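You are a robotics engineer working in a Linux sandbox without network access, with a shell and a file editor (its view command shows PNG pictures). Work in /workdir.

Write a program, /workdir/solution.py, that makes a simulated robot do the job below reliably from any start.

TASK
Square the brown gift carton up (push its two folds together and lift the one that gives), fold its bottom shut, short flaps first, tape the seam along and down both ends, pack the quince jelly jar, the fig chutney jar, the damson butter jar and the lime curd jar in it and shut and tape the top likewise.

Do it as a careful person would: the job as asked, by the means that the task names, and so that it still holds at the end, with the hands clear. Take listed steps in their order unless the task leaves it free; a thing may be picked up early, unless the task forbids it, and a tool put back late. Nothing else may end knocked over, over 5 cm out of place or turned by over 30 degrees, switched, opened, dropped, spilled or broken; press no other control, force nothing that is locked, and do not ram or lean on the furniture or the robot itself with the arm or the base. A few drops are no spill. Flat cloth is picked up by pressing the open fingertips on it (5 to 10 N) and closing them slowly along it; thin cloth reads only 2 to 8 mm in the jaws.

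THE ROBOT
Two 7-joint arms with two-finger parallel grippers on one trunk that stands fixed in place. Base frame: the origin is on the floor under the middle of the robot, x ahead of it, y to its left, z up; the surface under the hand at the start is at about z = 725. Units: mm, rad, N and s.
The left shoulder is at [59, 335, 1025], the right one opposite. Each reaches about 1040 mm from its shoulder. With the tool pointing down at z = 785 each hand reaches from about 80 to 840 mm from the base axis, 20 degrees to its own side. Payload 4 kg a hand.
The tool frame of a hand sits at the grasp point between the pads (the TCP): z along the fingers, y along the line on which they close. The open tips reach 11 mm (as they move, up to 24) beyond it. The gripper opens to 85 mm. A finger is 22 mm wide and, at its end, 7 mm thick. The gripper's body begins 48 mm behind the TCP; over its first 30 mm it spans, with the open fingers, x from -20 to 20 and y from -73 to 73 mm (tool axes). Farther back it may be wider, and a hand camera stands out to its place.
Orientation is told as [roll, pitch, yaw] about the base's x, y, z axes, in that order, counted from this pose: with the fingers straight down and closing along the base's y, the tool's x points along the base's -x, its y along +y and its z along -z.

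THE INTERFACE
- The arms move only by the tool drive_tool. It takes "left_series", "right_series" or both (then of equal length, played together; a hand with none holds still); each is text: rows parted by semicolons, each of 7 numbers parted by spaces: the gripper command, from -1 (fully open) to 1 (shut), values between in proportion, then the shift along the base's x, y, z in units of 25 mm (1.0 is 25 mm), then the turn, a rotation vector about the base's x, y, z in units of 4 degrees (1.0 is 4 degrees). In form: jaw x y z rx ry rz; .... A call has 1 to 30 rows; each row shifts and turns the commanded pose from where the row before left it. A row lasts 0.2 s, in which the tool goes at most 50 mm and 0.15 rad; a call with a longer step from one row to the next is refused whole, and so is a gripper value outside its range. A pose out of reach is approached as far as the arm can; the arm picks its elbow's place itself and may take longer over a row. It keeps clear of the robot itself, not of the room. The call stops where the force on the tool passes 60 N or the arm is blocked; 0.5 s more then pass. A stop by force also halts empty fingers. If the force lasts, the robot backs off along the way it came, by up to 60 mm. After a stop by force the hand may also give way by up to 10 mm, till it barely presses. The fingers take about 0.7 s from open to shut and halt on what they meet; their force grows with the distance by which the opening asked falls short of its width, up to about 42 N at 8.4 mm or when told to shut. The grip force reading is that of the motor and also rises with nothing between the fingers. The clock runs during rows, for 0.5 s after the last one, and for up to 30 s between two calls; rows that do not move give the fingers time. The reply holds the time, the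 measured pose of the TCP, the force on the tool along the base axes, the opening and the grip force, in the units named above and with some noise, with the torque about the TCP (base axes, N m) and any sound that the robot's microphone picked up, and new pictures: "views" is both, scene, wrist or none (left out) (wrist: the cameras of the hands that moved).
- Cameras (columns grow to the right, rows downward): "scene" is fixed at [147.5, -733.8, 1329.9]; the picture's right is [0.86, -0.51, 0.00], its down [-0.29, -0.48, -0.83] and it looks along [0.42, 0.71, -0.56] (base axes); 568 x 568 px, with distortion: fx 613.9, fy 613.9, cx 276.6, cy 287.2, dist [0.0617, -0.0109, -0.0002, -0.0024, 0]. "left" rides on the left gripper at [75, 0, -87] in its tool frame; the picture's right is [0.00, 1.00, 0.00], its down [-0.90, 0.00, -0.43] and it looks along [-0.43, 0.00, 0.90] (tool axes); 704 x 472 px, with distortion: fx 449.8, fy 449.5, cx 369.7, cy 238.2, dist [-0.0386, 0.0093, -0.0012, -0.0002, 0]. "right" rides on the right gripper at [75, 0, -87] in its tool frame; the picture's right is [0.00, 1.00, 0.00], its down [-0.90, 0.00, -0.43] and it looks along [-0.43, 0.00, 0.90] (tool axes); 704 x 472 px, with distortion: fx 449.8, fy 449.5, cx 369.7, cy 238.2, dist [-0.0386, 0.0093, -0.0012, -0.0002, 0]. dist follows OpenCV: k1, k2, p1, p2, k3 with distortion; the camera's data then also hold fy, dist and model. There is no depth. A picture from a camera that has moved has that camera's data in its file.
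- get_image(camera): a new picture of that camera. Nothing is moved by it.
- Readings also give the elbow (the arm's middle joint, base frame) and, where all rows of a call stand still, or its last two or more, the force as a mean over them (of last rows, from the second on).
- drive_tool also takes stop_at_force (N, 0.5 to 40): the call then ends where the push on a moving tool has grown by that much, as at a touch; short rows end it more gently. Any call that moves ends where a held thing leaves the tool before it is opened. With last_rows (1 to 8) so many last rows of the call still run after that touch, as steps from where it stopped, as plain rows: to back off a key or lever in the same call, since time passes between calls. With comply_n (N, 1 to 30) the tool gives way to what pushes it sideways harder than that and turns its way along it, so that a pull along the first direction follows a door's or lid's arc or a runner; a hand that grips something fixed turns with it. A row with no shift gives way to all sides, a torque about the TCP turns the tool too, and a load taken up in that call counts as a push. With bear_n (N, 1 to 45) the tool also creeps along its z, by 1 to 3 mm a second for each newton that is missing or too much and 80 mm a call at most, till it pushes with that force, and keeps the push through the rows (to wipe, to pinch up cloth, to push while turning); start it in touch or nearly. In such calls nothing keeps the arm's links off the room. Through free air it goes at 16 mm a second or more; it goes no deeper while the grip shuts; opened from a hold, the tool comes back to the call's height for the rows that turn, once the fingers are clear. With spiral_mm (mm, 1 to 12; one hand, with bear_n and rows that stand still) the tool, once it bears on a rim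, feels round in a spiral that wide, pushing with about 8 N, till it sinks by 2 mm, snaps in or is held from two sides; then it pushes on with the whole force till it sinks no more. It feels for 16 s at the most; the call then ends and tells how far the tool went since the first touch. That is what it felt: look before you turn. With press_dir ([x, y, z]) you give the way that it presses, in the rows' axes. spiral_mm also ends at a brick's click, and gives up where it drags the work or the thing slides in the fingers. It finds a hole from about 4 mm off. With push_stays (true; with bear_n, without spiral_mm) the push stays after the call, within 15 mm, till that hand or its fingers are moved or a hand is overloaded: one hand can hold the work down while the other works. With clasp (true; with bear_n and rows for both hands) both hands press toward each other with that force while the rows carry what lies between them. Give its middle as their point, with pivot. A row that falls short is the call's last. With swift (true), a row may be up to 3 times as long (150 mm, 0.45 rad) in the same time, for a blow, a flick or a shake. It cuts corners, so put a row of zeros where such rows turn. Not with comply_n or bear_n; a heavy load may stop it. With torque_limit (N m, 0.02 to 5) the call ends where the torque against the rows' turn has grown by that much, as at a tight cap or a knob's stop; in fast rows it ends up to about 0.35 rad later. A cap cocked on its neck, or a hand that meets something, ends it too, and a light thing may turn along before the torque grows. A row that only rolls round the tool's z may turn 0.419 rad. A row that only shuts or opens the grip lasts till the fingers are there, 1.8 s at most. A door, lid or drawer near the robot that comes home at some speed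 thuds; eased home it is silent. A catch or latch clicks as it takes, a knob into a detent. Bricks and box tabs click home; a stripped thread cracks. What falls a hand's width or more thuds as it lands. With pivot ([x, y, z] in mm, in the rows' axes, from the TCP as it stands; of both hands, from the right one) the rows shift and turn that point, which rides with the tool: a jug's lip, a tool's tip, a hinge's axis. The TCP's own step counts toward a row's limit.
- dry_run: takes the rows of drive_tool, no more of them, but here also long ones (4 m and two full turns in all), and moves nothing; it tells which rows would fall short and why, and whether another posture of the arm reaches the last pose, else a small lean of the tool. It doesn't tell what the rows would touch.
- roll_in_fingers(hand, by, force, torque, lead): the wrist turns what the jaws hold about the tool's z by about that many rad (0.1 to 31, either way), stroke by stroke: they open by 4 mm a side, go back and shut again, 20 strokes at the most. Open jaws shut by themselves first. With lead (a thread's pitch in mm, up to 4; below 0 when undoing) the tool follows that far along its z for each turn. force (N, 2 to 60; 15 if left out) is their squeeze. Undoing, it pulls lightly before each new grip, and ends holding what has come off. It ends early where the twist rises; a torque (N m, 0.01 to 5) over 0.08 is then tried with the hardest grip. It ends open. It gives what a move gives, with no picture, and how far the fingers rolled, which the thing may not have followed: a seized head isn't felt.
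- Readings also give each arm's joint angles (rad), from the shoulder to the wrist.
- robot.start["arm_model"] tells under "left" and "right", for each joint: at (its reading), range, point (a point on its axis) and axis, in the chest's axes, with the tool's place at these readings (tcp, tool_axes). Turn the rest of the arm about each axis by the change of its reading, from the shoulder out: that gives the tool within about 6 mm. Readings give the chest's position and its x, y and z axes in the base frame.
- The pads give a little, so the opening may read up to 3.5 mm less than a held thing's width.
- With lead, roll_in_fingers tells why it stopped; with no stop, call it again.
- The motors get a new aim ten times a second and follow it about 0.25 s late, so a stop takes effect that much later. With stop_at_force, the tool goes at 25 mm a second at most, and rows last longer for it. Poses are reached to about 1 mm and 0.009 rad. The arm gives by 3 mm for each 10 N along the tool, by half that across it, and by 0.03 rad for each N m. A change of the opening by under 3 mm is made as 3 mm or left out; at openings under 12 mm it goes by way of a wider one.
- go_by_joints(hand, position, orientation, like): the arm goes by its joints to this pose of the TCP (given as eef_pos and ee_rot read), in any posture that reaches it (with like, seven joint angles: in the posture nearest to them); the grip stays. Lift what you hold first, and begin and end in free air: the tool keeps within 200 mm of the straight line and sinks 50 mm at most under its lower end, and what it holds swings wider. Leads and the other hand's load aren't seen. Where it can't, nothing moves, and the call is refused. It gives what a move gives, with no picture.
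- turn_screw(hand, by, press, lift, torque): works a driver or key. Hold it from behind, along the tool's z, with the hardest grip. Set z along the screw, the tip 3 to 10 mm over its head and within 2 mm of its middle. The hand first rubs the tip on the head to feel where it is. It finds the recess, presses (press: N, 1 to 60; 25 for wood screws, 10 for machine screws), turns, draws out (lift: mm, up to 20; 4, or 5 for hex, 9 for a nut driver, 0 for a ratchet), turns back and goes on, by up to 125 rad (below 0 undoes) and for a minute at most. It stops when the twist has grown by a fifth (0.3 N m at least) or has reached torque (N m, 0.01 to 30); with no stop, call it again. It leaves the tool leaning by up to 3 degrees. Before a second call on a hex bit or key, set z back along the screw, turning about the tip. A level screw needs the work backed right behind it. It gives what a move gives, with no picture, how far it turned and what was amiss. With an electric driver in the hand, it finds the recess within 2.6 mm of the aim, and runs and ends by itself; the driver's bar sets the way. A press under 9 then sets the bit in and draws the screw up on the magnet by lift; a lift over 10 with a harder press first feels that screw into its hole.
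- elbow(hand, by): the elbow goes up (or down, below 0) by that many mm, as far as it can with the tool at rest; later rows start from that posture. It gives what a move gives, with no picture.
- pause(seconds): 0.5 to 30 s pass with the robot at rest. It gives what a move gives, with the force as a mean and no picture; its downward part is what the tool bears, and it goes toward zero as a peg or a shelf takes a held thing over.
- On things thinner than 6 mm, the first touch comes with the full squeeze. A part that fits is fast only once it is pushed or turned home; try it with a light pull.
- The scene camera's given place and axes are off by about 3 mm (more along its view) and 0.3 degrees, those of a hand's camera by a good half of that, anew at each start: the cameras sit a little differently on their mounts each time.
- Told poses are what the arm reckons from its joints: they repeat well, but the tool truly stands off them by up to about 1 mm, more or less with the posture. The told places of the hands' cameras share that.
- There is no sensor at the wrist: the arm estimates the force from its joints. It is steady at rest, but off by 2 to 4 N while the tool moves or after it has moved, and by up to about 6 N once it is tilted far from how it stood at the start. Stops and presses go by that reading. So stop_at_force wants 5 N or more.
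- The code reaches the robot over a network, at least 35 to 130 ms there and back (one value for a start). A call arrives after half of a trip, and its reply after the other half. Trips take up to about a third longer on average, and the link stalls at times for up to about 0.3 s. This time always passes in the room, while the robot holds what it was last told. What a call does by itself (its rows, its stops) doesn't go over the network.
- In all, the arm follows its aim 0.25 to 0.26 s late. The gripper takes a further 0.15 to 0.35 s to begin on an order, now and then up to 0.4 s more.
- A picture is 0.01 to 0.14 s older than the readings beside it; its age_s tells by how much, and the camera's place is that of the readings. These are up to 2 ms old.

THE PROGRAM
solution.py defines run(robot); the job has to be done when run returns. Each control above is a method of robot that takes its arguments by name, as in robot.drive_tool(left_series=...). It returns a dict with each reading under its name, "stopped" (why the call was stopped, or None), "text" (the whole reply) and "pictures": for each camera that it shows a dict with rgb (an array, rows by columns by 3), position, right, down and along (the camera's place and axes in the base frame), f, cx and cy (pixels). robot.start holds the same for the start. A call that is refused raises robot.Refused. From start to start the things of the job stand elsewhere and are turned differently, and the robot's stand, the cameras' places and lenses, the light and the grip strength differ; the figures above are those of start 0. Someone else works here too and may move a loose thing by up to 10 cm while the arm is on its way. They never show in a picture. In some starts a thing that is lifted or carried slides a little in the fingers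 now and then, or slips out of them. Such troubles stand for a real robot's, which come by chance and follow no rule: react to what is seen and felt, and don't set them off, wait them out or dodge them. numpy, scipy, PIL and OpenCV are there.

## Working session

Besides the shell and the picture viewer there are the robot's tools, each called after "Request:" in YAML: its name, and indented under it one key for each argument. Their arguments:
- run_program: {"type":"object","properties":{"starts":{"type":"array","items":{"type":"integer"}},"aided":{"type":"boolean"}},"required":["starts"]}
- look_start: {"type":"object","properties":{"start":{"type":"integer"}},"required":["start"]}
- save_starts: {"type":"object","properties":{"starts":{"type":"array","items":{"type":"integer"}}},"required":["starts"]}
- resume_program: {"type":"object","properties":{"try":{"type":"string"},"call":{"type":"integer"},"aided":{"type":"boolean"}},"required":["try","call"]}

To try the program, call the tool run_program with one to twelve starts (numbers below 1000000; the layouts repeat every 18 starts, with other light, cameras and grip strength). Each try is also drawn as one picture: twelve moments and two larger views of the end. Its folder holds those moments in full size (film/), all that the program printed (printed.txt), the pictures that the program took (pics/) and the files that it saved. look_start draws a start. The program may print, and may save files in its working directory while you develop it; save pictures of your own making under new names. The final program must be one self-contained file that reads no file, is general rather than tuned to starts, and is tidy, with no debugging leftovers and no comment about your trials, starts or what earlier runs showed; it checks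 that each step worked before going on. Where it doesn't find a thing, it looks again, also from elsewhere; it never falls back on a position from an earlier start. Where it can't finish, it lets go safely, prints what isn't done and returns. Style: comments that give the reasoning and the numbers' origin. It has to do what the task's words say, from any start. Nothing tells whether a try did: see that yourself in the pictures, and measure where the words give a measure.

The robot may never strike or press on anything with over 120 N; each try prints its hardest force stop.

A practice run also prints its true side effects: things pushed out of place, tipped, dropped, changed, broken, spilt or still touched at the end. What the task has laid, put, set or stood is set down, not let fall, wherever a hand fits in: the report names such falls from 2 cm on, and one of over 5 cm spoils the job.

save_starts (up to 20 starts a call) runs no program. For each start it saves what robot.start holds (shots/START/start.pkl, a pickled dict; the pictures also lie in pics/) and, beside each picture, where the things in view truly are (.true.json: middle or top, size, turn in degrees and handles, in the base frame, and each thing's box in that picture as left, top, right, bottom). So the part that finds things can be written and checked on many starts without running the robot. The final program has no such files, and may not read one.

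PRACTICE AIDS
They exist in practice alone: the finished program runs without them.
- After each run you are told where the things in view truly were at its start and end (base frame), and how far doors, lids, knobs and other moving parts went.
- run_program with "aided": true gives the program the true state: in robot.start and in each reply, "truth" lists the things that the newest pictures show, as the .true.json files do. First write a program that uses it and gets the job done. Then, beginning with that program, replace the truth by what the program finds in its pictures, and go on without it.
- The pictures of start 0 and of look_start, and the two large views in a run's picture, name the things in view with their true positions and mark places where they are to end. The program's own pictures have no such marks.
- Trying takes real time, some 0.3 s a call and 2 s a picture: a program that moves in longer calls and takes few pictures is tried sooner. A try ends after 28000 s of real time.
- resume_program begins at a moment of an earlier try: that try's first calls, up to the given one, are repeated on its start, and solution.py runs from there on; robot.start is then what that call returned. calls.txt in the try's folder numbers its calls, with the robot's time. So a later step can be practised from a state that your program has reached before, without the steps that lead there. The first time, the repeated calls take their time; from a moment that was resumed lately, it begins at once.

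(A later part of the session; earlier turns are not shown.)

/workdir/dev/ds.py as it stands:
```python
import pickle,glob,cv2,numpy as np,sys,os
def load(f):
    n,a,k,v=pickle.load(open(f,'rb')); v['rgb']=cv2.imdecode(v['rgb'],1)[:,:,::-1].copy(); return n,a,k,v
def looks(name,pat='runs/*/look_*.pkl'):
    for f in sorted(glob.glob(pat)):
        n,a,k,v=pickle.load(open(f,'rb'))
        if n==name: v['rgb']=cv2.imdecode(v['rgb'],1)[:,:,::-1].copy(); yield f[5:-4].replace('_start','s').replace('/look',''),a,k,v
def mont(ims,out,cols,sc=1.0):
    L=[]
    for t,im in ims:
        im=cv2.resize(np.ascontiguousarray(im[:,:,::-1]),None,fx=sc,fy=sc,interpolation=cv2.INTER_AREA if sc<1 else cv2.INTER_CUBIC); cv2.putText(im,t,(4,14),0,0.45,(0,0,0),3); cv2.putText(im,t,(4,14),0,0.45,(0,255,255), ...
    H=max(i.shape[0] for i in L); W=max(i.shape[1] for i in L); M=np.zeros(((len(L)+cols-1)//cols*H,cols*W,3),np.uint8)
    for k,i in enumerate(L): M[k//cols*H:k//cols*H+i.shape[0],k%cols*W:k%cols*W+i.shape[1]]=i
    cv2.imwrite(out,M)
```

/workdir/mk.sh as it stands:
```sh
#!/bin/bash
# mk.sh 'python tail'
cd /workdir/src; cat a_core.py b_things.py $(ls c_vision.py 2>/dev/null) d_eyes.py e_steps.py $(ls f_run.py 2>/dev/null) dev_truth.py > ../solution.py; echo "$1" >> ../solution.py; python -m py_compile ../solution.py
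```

```bash
cd /workdir && cat src/c_vision.py src/d_eyes.py
```

```text
# ---------------------------------------------------------------- finding things in pictures
#
# A thing is a list of flat faces, and a "shade" is a picture in which it is lighter than what
# lies around it. Its silhouette is first searched for coarsely, then fitted to the edges.

def project(view, points):
    """Pixels (column, row) of points of any array shape, with OpenCV's lens model."""
    x, y, depth = np.moveaxis((points - view["position"])
                              @ np.transpose([view["right"], view["down"], view["along"]]), -1, 0)
    x, y = (np.clip(v / np.maximum(depth, 1), -1.5, 1.5) for v in (x, y))
    k1, k2, p1, p2, k3 = view["dist"]
    r2 = x * x + y * y
    radial = 1 + r2 * (k1 + r2 * (k2 + r2 * k3))
    return np.stack([view["cx"] + view["f"] * (x * radial + 2 * p1 * x * y + p2 * (r2 + 2 * x * x)),
                     view["cy"] + view["fy"] * (y * radial + 2 * p2 * x * y + p1 * (r2 + 2 * y * y))], -1)


def sample(image, pixels):
    """The image at a grid of pixels, NaN outside of it."""
    return cv2.remap(image, pixels.astype(np.float32), None, cv2.INTER_LINEAR, borderValue=(np.nan,) * 3)


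def colours(view):
    """Hue (degrees), saturation and value (0 to 1), with the grain smoothed away."""
    rgb = cv2.GaussianBlur(view["rgb"].astype(np.float32) / 255, (0, 0), 1.0)
    return cv2.split(cv2.cvtColor(rgb, cv2.COLOR_RGB2HSV))


def ramp(values, low, high):
    return np.clip((values - low) / (high - low), 0, 1)


def board_shade(view):
    """Board is 8 degrees yellower than the wood of table and floor, and half again as light as
    the table. Each makes a step of about 1, whatever the exposure and the colour cast."""
    hue, saturation, value = colours(view)
    tray = ramp(hue, 41, 45) * ramp(saturation, 0.48, 0.56)
    brown = ramp(saturation, 0.05, 0.12) * ramp(hue, 80, 64) * (1 - tray)
    return brown * (4 * ramp(hue, 15, 47) + 2 * np.log(np.maximum(value, 0.15) / 0.15))


def hue_shade(view, wanted, within):
    hue, saturation, _ = colours(view)
    return 2 * ramp(np.abs(wrap(hue - wanted)), within * 1.3, within * 0.7) * ramp(saturation, 0.1, 0.25)


def lid_shade(view, name):
    if name != "quince jelly":
        return hue_shade(view, JARS[name], 28)
    # This lid is yellow like the tray, but lighter and with more blue in it. Its
    # lettering and then its white label (20 mm wide) are wiped out of the shade.
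    hue, saturation, value = colours(view)
    yellow_or_white = np.maximum(ramp(np.abs(hue - JARS[name]), 20, 12), ramp(saturation, 0.15, 0.08))
    shade = yellow_or_white * 2 * np.log(np.maximum(value ** 2 * (1 - saturation), 0.1) / 0.1)
    pixels_per_mm = view["f"] * view["along"][2] / (LID_HEIGHT - view["position"][2])
    for operation, width in ((cv2.MORPH_CLOSE, 5), (cv2.MORPH_OPEN, 28)):
        brush = cv2.getStructuringElement(cv2.MORPH_ELLIPSE, (int(width * pixels_per_mm) | 1,) * 2)
        shade = cv2.morphologyEx(shade, operation, brush)
    return shade


def rectangle(x0, x1, y0, y1, z=0.0):
    return np.array([(x0, y0, z), (x1, y0, z), (x1, y1, z), (x0, y1, z)], float)


def disc(centre, radius):
    return np.array([centre + radius * vec(cos(a), sin(a), 0) for a in range(0, 360, 15)])


def placed(faces, x, y, z, yaw):
    return [face @ turn(UP, yaw).T + (x, y, z) for face in faces]


def filled(polygons, shape):
    mask = np.zeros(shape, np.uint8)
    for polygon in polygons:
        cv2.fillPoly(mask, [np.round(polygon * 16).astype(np.int32)], 1, shift=4)
    return mask


def slopes(image):
    image = cv2.GaussianBlur(image, (0, 0), 1.0)
    return [cv2.Sobel(image, cv2.CV_32F, *order, scale=1 / 8) for order in ((1, 0), (0, 1))]


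def search(view, shade, faces, z, yaws):
    """Yields the (x, y, yaw) at which the shade falls off best across the silhouette of the faces."""
    camera, along = vec(*view["position"]), vec(*view["along"])
    distance = (z - camera[2]) / along[2]
    middle, pitch = camera + distance * along, distance / 170  # a cell is under 3 pixels wide
    cells = np.moveaxis(np.mgrid[-140:141, -140:141][::-1], 0, -1) * pitch
    ground = np.dstack([middle[:2] + cells, np.full(cells.shape[:2], z)])
    fall = np.nan_to_num(slopes(sample(shade, project(view, ground))))
    fall /= np.sqrt((fall ** 2).sum(0) + 0.15 ** 2)  # no edge counts for more than a fair one
    matches = []
    for yaw in yaws:
        shadows = [(face - camera)[:, :2] * (z - camera[2]) / (face - camera)[:, 2:] + (camera - middle)[:2]
                   for face in placed(faces, *middle, yaw)]
        half = int(max(np.abs(shadow).max() for shadow in shadows) / pitch) + 5
        outline = slopes(filled([s / pitch + half for s in shadows], (2 * half + 1,) * 2).astype(np.float32))
        matches.append(sum(cv2.filter2D(f, -1, o, borderType=cv2.BORDER_CONSTANT) for f, o in zip(fall, outline)))
    best, best_yaw = np.max(matches, axis=0), np.argmax(matches, axis=0)
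    for _ in range(4):
        cell = np.unravel_index(best.argmax(), best.shape)
        yield (*ground[cell][:2], yaws[best_yaw[cell]])
        best[np.linalg.norm(cells - cells[cell], axis=2) < 30] = -np.inf


def fit(view, shade, model, guess, slack, reach=12, spacing=4, within=2, keep=lambda points: True):
    """Adjust the numbers that model turns into faces till the silhouette lies on the edges.

    Each number is held to its guess within about its slack. Edges are sought within reach
    pixels, at points spacing mm apart. Returns the numbers, and the share of those points
    that end within so many pixels of an edge.
    """
    # One more number is the pixels by which blur makes the thing look larger all round.
    guess, slack = vec(*guess, 0), vec(*slack, 1)
    numbers = guess
    # The points round each face, as weights of its corners.
    weights = []
    for face in model(*guess[:-1]):
        corners = np.eye(len(face))
        lengths = np.linalg.norm(np.roll(face, -1, 0) - face, axis=1)
        weights.append(np.vstack([np.linspace(a, b, 2 * int(length / spacing + 1) + 1)[1::2]
                                  for a, b, length in zip(corners, np.roll(corners, -1, 0), lengths)]))

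    def rim(numbers):
        return np.vstack([w @ face for w, face in zip(weights, model(*numbers[:-1]))])

    for reach in (reach, reach * 0.6, reach * 0.3 + 1, within + 1):
        polygons = [project(view, face) for face in model(*numbers[:-1])]
        normals = []
        for w, polygon in zip(weights, polygons):
            sides = np.roll(polygon, -1, 0) - polygon
            sides = sides[np.argmax((w > 0) & (np.roll(w, -1, 1) > 0), axis=1)]
            normals.append(sides[:, ::-1] * (1, -1) * np.sign(cv2.contourArea(np.float32(polygon), True)))
        normals = np.vstack(normals)
        normals /= np.linalg.norm(normals, axis=1, keepdims=True) + 1e-9
        pixels = project(view, rim(numbers))
        covered = filled(polygons, shade.shape).astype(np.float32)
        outer = (sample(covered, (pixels + 2.5 * normals)[None])[0] < 0.5) & keep(rim(numbers))
        offsets = np.arange(-reach - 1.5, reach + 1.6, 0.5)
        across = sample(shade, pixels[:, None] + offsets[:, None] * normals[:, None])
        drop = cv2.GaussianBlur(np.nan_to_num(across[:, :-6] - across[:, 6:]), (7, 1), 1.5)
        offset, found = offsets[3:-3][drop.argmax(1)], outer & (drop.max(1) > 0.3)
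        if found.sum() < 12:
            return numbers[:-1], 0.0

        def misses(trial):
            moved = ((project(view, rim(trial)) - pixels) * normals).sum(1)
            return (moved + trial[-1] - offset)[found]

        for _ in range(3):  # Gauss-Newton steps, in which stray edges count less and less
            miss = misses(numbers)
            rates = np.transpose([misses(numbers + step) - miss for step in np.diag(slack * 0.01)]) / 0.01
            trust = 0.1 / (1 + (miss / (reach / 3)) ** 2)  # neighbouring points err alike
            numbers = numbers - slack * np.linalg.solve(rates.T * trust @ rates + np.eye(len(slack)),
                                                        rates.T * trust @ miss + (numbers - guess) / slack)
    return numbers[:-1], float(np.sum(np.abs(misses(numbers)) < within) / outer.sum())


def locate(view, shade, faces, z, yaws, least, plausible=lambda frame: True):
    """The frame of a rigid thing at height z, if at least this share of its outline is seen."""
    for guess in search(view, shade, faces, z, yaws):
        (x, y, yaw), share = fit(view, shade, lambda x, y, yaw: placed(faces, x, y, z, yaw), guess,
                                 (20, 20, 10), reach=8)
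        LAST.append(round(share,2))#DEV
        if share > least and plausible(frame := Frame((x, y, z), wrap(yaw))):
            return frame
    return None


def find_flat(view):
    # The folds bulge 2 mm beyond their creases, and the flaps stop as far short of them.
    faces = [rectangle(-x, x, -y, y, 2 * BOARD) for x, y in ((WALL / 2, HALF_FLAT + 2), (HALF_TUBE, HALF_FLAT - 2))]
    flat = locate(view, board_shade(view), faces, TABLE, range(-90, 90, 3), 0.6)
    if flat is None:
        return None

    def slot_darkness(side):
        """The slots between the upper flaps lie where the short wall meets the long one."""
        y = side * (HALF_FLAT - FLAT_SHORT)
        points = [[flat.at(x, y + dy, 2 * BOARD) for dy in range(-9, 10)] for x in range(-110, 111, 4)
                  if abs(x) > WALL / 2 + 5]
        value = sample(colours(view)[2], project(view, np.array(points)))
        return np.nanmean(np.median(value, axis=1) - value.min(axis=1))

    return flat if slot_darkness(1) > slot_darkness(-1) else Frame(flat.origin, wrap(flat.yaw + 180))


def find_tube(view):
    """The frame of the upper wall of the opened carton, with the angle of its sharp corners."""
    def faces(corner):
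        """About the upper wall's middle; the left wall slopes down and outward."""
        top = rectangle(-HALF_TUBE, HALF_TUBE, -HALF_LENGTH, HALF_LENGTH)
        slope = 2 * HALF_WIDTH * vec(0, cos(corner), -sin(corner))
        return [top, np.vstack([top[2:], top[:1:-1] + slope])]

    def height(corner):
        return TABLE + BOARD / 2 + 2 * HALF_WIDTH * sin(corner)

    shade = board_shade(view)
    tries = [fit(view, shade, lambda x, y, yaw, corner: placed(faces(corner), x, y, height(corner), yaw),
                 (*next(search(view, shade, faces(corner), height(corner), range(-30, 31, 3))), corner),
                 (20, 20, 10, 15)) for corner in (45, 55, 65, 75)]
    (x, y, yaw, corner), share = max(tries, key=lambda result: result[1])
    LAST.append(round(share,2))#DEV
    if share < 0.6:
        return None
    tube = Frame((x, y, height(corner)), yaw)
    tube.corner = corner
    return tube


def box_faces(skew, *flaps):
    """The upper end of a standing carton; flaps are the inward angles of far, left, near, right."""
    along, across = vec(HALF_LENGTH, 0, 0), HALF_WIDTH * vec(sin(skew), cos(skew), 0)
    faces, sides = [], ((along, across), (across, -along), (-along, -across), (-across, along))
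    for (crease, half), angle in zip(sides, flaps):
        outward = unit(np.cross(half, UP))
        half = half - 2 * unit(half)  # the slots between the flaps
        foot = crease + outward * BOARD / 2
        end = crease + (FLAP * UP + BOARD / 2 * outward) @ turn(np.cross(outward, UP), -angle)
        faces.append(np.array([foot - half, foot + half, end + half, end - half]))
    along, across = along + BOARD / 2 * unit(along), across + BOARD / 2 * unit(across)
    return faces + [np.array([along + across, across - along, -along - across, along - across])]


# The flaps as they stand at each stage of the work, having sprung back.
UPRIGHT, SPREAD, AJAR, CLOSED = (0, 0, 0, 0), (0, -36, 0, -36), (88, 52, 88, 52), (90, 90, 90, 90)
STAGES = (UPRIGHT, SPREAD, AJAR, CLOSED, (55, 0, 55, 0), (55, -36, 55, -36), (75, 0, 75, 50), (75, -36, 75, 50))


def find_box(view, end, stages, held=None):
    """The frame of a standing carton's upper end, with its flaps' angles and their nearest stage.

    Under the left hand only its far half shows; held is then where it was seen last.
    """
    shade, z, tries = board_shade(view), CREASES[end], []
    for stage, skew in product(stages, (-3, 7)):  # it springs back from square by up to 10 degrees
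        place = ((*held.origin[:2], held.yaw) if held
                 else next(search(view, shade, box_faces(skew, *stage), z, range(-42, 43, 3))))
        # Flaps that were never bent stand within 2 degrees; bent ones spring back less alike.
        slack = (20, 20, 10, 4, *(1 if angle in (0, 90) else 8 for angle in stage))
        tries.append((*fit(view, shade, lambda x, y, yaw, *shape: placed(box_faces(*shape), x, y, z, yaw),
                           (*place, skew, *stage), slack, reach=36 if held else 16,
                           keep=lambda points: points[:, 0] > (place[0] - 20 if held else 0)), stage))
    (x, y, yaw, skew, *flaps), share, stage = max(tries, key=lambda result: result[1])
    LAST.append(([round(t[1],2) for t in tries],np.round([skew,*flaps]).astype(int).tolist()))#DEV
    if share < 0.55:
        return None
    box = Frame((x, y, z), yaw)
    box.stage, box.flaps = stage, flaps
    return box


def find_gun(view):
    """The gun's frame, and whether it is overturned: its steel plate then hides most of the hub."""
    red = hue_shade(view, 3, 13)

    def redness(gun, centre, radius):
        return np.mean(sample(red, project(view, disc(gun.at(*centre), radius)[None])) > 1)

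    right_side = [disc(HUB, HUB_RADIUS), *(rectangle(*HANDLE, z) for z in (-12, 12))]
    other_side = [np.array([(33 + 34 * cos(a), -9 - 34 * sin(a), 25) for a in range(24, 157, 12)]),
                  *(rectangle(-153, -43, 6, 28, z) for z in (-18, 6))]
    if gun := locate(view, red, right_side, GUN_HEIGHT, range(0, 360, 4), 0.55,
                     lambda gun: redness(gun, HUB, 22) > 0.4):
        gun.overturned = False
    elif gun := locate(view, red, other_side, GUN_HEIGHT, range(0, 360, 2), 0.55,
                       lambda gun: redness(gun, (33, -32, 25), 6) > 0.6 > redness(gun, (33, 0, 25), 12)):
        gun.overturned = True
    return gun


def find_slide(view, position, axes):
    """How far the gun has slid and sagged in a hand at this pose, as slid takes it."""
    def hub(*slide):
        hold = slid(*slide)
        return [position + (disc(HUB, HUB_RADIUS) - hold.point) @ hold.axes @ axes.T]

    # The hub is 40 mm from the camera, so a degree of sag moves its rim by 10 pixels.
    shade = hue_shade(view, 3, 13) * ramp(colours(view)[2], 0.25, 0.4)
    slide, share = fit(view, shade, hub, (0, 0, 2), (20, 3, 10), reach=120, spacing=1, within=5)
    LAST.append(round(share,2))#DEV
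    return slide if share > 0.5 else None


def find_tape(view, box, side):
    """The taped shares of one end wall's upper 35 mm and of the seam's half on that side."""
    def taped(points):
        """Tape has half the blue of the board beside it, and up to 0.85 of it where it glares."""
        rows = np.array([[box.at(x, y, z) for y in (-48, -9, 9, 48)] for x, z in points])
        blue = 1 - sample(colours(view)[1], project(view, rows))
        LAST.append(np.round(np.max(blue[:, 1:3].max(1) / blue[:, ::3].mean(1)),2))#DEV
        return np.mean(blue[:, 1:3].max(1) < 0.9 * blue[:, ::3].mean(1))

    return (taped([(side * (HALF_LENGTH + BOARD / 2), -z) for z in range(12, 35, 2)]),
            taped([(side * x, BOARD / 2) for x in range(0, 86, 5)]))


def find_jar(view, name):
    hue, saturation, _ = colours(view)

    def is_lid(lid):
        """A ring of the lid's colour round a white label; in bright light the colour is pale."""
        ring, label = project(view, np.array([disc(lid.origin, 21), disc(lid.origin, 7)]))[:, None]
        return (np.mean(np.abs(wrap(sample(hue, ring) - JARS[name])) < 22) > 0.6
                and np.mean(sample(saturation, ring)) > max(0.07, 1.6 * np.median(sample(saturation, label))))

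    faces = [disc(vec(0, 0, z), JAR_RADIUS) for z in (-1, -9)]
    return locate(view, lid_shade(view, name), faces, LID_HEIGHT, [0], 0.5, is_lid)


def find_fallen(view, name, standing):
    """The frame of a jar that lies or stands on its lid, with x from its body toward its lid."""
    hue, saturation, value = colours(view)
    wanted, within, chroma = CONTENTS[name]
    contents = (ramp(np.abs(wrap(hue - wanted)), within * 1.2, within * 0.8)
                * ramp(saturation * value, chroma * 0.8, chroma * 1.2))
    contents[filled([project(view, disc(lid, 30)) for lid in standing], hue.shape) > 0] = 0
    white = ramp(saturation, 0.25, 0.15) * ramp(value, 0.55, 0.7)
    # The table beside the carton, in cells of 2 mm at the height of a lying jar's axis.
    ground = np.moveaxis(np.mgrid[290:790:2, -280:480:2], 0, -1)
    ground = np.dstack([ground, np.full(ground.shape[:2], TABLE + 29)])
    contents, white = (np.nan_to_num(sample(image, project(view, ground))) for image in (contents, white))
    contents = cv2.morphologyEx(contents, cv2.MORPH_OPEN, np.ones((3, 3)))
    body = np.maximum(contents, white * cv2.dilate(contents, np.ones((17, 17))))  # with its label
    blob = (cv2.blur(body, (23, 23)) - cv2.blur(body, (57, 57))) * (cv2.blur(contents, (27, 27)) > 0.2)
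    LAST.append(round(float(blob.max()),2))#DEV
    if blob.max() < 0.45:
        return None
    centre = ground[np.unravel_index(blob.argmax(), blob.shape)]
    for _ in range(3):
        centre = np.average(ground, (0, 1), body * (np.linalg.norm(ground - centre, axis=2) < 40))
    # The lid shows as a band 9 mm wide. A yellow one is told from the tray by being lighter.
    lid = hue_shade(view, JARS[name], 14 if name == "quince jelly" else 28) * value
    band = np.array([(x, y, np.sqrt(JAR_RADIUS ** 2 - y ** 2)) for x in (28, 31, 34) for y in range(-20, 21, 5)])
    yaws = np.arange(0, 360, 5)
    seen = np.nan_to_num(sample(lid, project(view, np.array([centre + band @ turn(UP, yaw).T for yaw in yaws]))))
    seen = np.maximum(seen.mean(1) - (seen.mean(1).max() + np.percentile(seen.mean(1), 85)) / 2, 0) + 1e-9
    yaw = heading((seen @ cos(yaws), seen @ sin(yaws)))
    return Frame(Frame(centre, yaw).at(4, 0), yaw)


def find_tray(view):
    tray = locate(view, hue_shade(view, 53, 14), [TRAY_RIM], TABLE + 12, range(0, 180, 3), 0.55)
    if tray:
        tray.outline = np.vstack([np.linspace(tray.at(*a), tray.at(*b), 12)[:, :2]
                                  for a, b in zip(TRAY_RIM, np.roll(TRAY_RIM, 1, 0))])
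        tray.jars = {name: jar.origin for name in JARS if (jar := find_jar(view, name))}
    return tray
LAST=[]#DEV

# ---------------------------------------------------------------- looking

# Further viewpoints for a thing that is not where it was expected, as shifts of the camera.
DETOURS = (vec(0, 0, 90), vec(-70, -70, 90), vec(60, 70, 90), vec(60, -90, 60), vec(-70, 70, 60),
           vec(190, 0, 60), vec(100, -200, 60))


class Eyes:
    """Finds things with the hands' cameras, always ending on a view from straight above."""

    def __init__(self, arms):
        self.arms = arms
        self.squint = {hand: np.zeros(2) for hand in HANDS}  # pixels that each camera is off by
        self.view = None

    def look(self, hand, camera_at, yaw, tilt):
        view = self.arms.look(hand, camera_at, yaw, tilt)
        self.view = dict(view, cx=view["cx"] + self.squint[hand][0], cy=view["cy"] + self.squint[hand][1])
        return self.view

    def above(self, what, find, near, height, hand="right", yaw=-90, tilt=25, aside=vec(0, 0, 0),
              detours=DETOURS):
        spot, detour, detours = near, None, list(detours)
        for _ in range(len(detours) + 4):
            camera_at = at_height(spot, height) + aside + (0 if detour is None else detour)
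            camera_at[2] = min(camera_at[2], 1320)  # higher up the wrist cannot bend down enough
            found = find(self.look(hand, camera_at, yaw, tilt))
            if found is None:
                if not detours:
                    break
                spot, detour = near, detours.pop(0)
            elif detour is None and flat_distance(found.origin, spot) < 40:
                return found
            else:
                spot, detour = found.origin, None
        raise Trouble(f"{what} is not to be seen")

    def calibrate(self, near):
        """The right camera's mount is off by some 2 mm and 0.2 degrees. Seen from opposite
        sides the gun seems shifted opposite ways, and truly lies midway. Returns its frame."""
        self.arms.rest("right", -270)
        first = self.gun(near, yaw=-270)
        self.arms.rest("right", -90)
        second = self.gun(first.origin, yaw=-90)
        hubs = np.array([first.at(*HUB), second.at(*HUB)])
        if flat_distance(*hubs) < 16:  # any more, and it has been moved meanwhile
            self.squint["right"] += project(self.view, hubs[1]) - project(self.view, hubs.mean(0))
        return second

    def flat(self, near):
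        return self.above("the flat carton", find_flat, near, 1270)

    def tube(self, near, detours=DETOURS):
        return self.above("the opened carton", find_tube, near, 1250, detours=detours)

    def box(self, near, end, stages, detours=DETOURS):
        return self.above(f"the carton's {end}", lambda view: find_box(view, end, stages),
                          near, CREASES[end] + 380, detours=detours)

    def held_box(self, box, end):
        """The left hand stands on the near half, so the camera keeps over the far half."""
        return self.above(f"the carton's shut {end}", lambda view: find_box(view, end, [CLOSED], held=box),
                          box.origin, CREASES[end] + 270, aside=vec(60, 0, 0),
                          detours=(vec(15, -25, 50), vec(25, 15, -30)))

    def is_taped(self, box):
        """True if tape runs down both end walls and along the seam.

        Call it right after box: tape that glares in the slanted views is plain in that one.
        """
        from_above = self.view
        for side, yaw in ((1, -180), (-1, 0)):
            self.arms.rest("right", yaw)
            wall, seam = find_tape(self.look("right", box.at(side * 240, 0, 220), yaw, 0), box, side)
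            if wall < 0.8 or max(seam, find_tape(from_above, box, side)[1]) < 0.8:
                return False
        return True

    def gun(self, near, height=1150, yaw=-180):
        # From high up, three views cover all of the table over which the gun is ever carried.
        wide = [vec(x, y, 1290 - height) - at_height(near, 0) for x, y in ((560, -450), (620, -220), (560, -680))]
        return self.above("the tape gun", find_gun, near, height, yaw=yaw, tilt=15, aside=vec(25, 0, 0),
                          detours=[*wide, *DETOURS[:3]])

    def slide(self):
        """How the gun lies in the right hand."""
        for _ in range(2):
            self.arms.go("right", (None, None), rest=1, views="wrist")
            slide = find_slide(self.arms.reading["pictures"]["right"], *self.arms.pose("right"))
            if slide is not None:
                return slide
        raise Trouble("the gun is not in the hand as it should be")

    def tray(self, near):
        return self.above("the tray", find_tray, near, 1200, hand="left", yaw=90, tilt=18)

    def jar(self, name, near, yaw):
        """Seen from where the hand hangs over it, ready to take it at this yaw."""
        return self.above(f"the {name} jar", lambda view: find_jar(view, name), near, 975,
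                          hand="left", yaw=yaw, tilt=0, aside=yawed(yaw) @ CAMERA * vec(1, 1, 0),
                          detours=[detour + 110 * UP for detour in DETOURS])
```

```bash
cd /workdir && ./mk.sh '' && tail -5 solution.py && cat dev/lg.sh && cat dev/tail_gdrop.py && cat dev/v1.py
```

```text
    for n in TRUE: hook(n)
    return Counted(robot,first)
final_run=run
def run(robot): final_run(dev(robot))

#!/bin/bash
# lg.sh RUN HAND(R|L) : short log
if [ "$2" = L ]; then grep -vE 'rest:[0-9]' /workdir/runs/$1*/log.txt | sed -E 's/ R\*?\([^T]*Ty[-0-9.]*//' ; else grep -vE 'rest:[0-9]' /workdir/runs/$1*/log.txt | sed -E 's/L\*?\([^R]*R/R/'; fi | cut -c1-${3:-170}
import random
def run(robot):
    job=Job(dev(robot)); a=job.arms; random.seed(int(robot.start['left_eef_pos'][0]*10)+SEED)
    job.survey(); job.square_up(); job.stand_up(); job.box_at_station('bottom'); job.stages=STAGES; job.fold('bottom'); job.let_go(); job.stages=[AJAR]
    home=None
    for i in range(7):
        job.box_at_station('bottom')
        gun=job.gun=job.eyes.gun(job.look_at_gun().origin,height=980); home=job.gun_place=home or gun
        job.grip_gun(HOLD); top=Frame(job.carton.at(0,0,BOARD/2),job.carton.yaw)
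        roller=lambda x,z,p: holding_gun(ROLLER,top.at(x,0,z),top.axes@turn(EY,p)@turn(EX,90))
        start=roller(130,60,100)
        rows=a._rows({'right':[*(rolled_up(gun,s) for s in np.linspace(0,1,11)[1:]),*gun_route(gun)]},40,0.08); n1=len(rows)
        aim=a.aim['right']; a.aim['right']=rows[-1]['right'][:2]
        rows+=a._rows({'right':[shifted(start,-100*EY),start,roller(130,-43,104)]},40,0.14); a.aim['right']=aim
        k=random.randint(22,len(rows)-3)
        with suppress(Trouble): a.go('right',*[(*r['right'][:2],0 if j<k else 27) for j,r in enumerate(rows[:k+5])],carrying=['right'])
        a.wait(1); p=a.pose('right')[0].round(); job.let_go(); n=_n[0]; said=[]
        for attempt in range(3):
            try: job.tidy_gun(); break
            except Trouble as t: said.append(str(t)[:50]); job.let_go()
        g=next((t for m in range(n+1,_n[0]+1) if (t:=pickle.load(open(f'look_{m:02d}.pkl','rb'))[3]['truth'].get('red tape gun'))),None)
        log('DROP',i,f'row {k}/{n1}/{len(rows)} hand',p.tolist(),'looks',n+1,_n[0],g and (g['centre'],g['yaw'],g.get('tilt')),said,'OK' if job.gun_place is None else 'FAIL')
        if job.gun_place: return
exec(open('/workdir/dev/ds.py').read())
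import sys
ims=[]
for a in sys.argv[3:]:
    r,s,n=a.split(':'); f=f'/workdir/runs/{r}_start{s}/look_{int(n):02d}.pkl'; ims.append((a,load(f)[3]['rgb']))
mont(ims,'/workdir/tmp/m.png',int(sys.argv[1]),float(sys.argv[2]))
```

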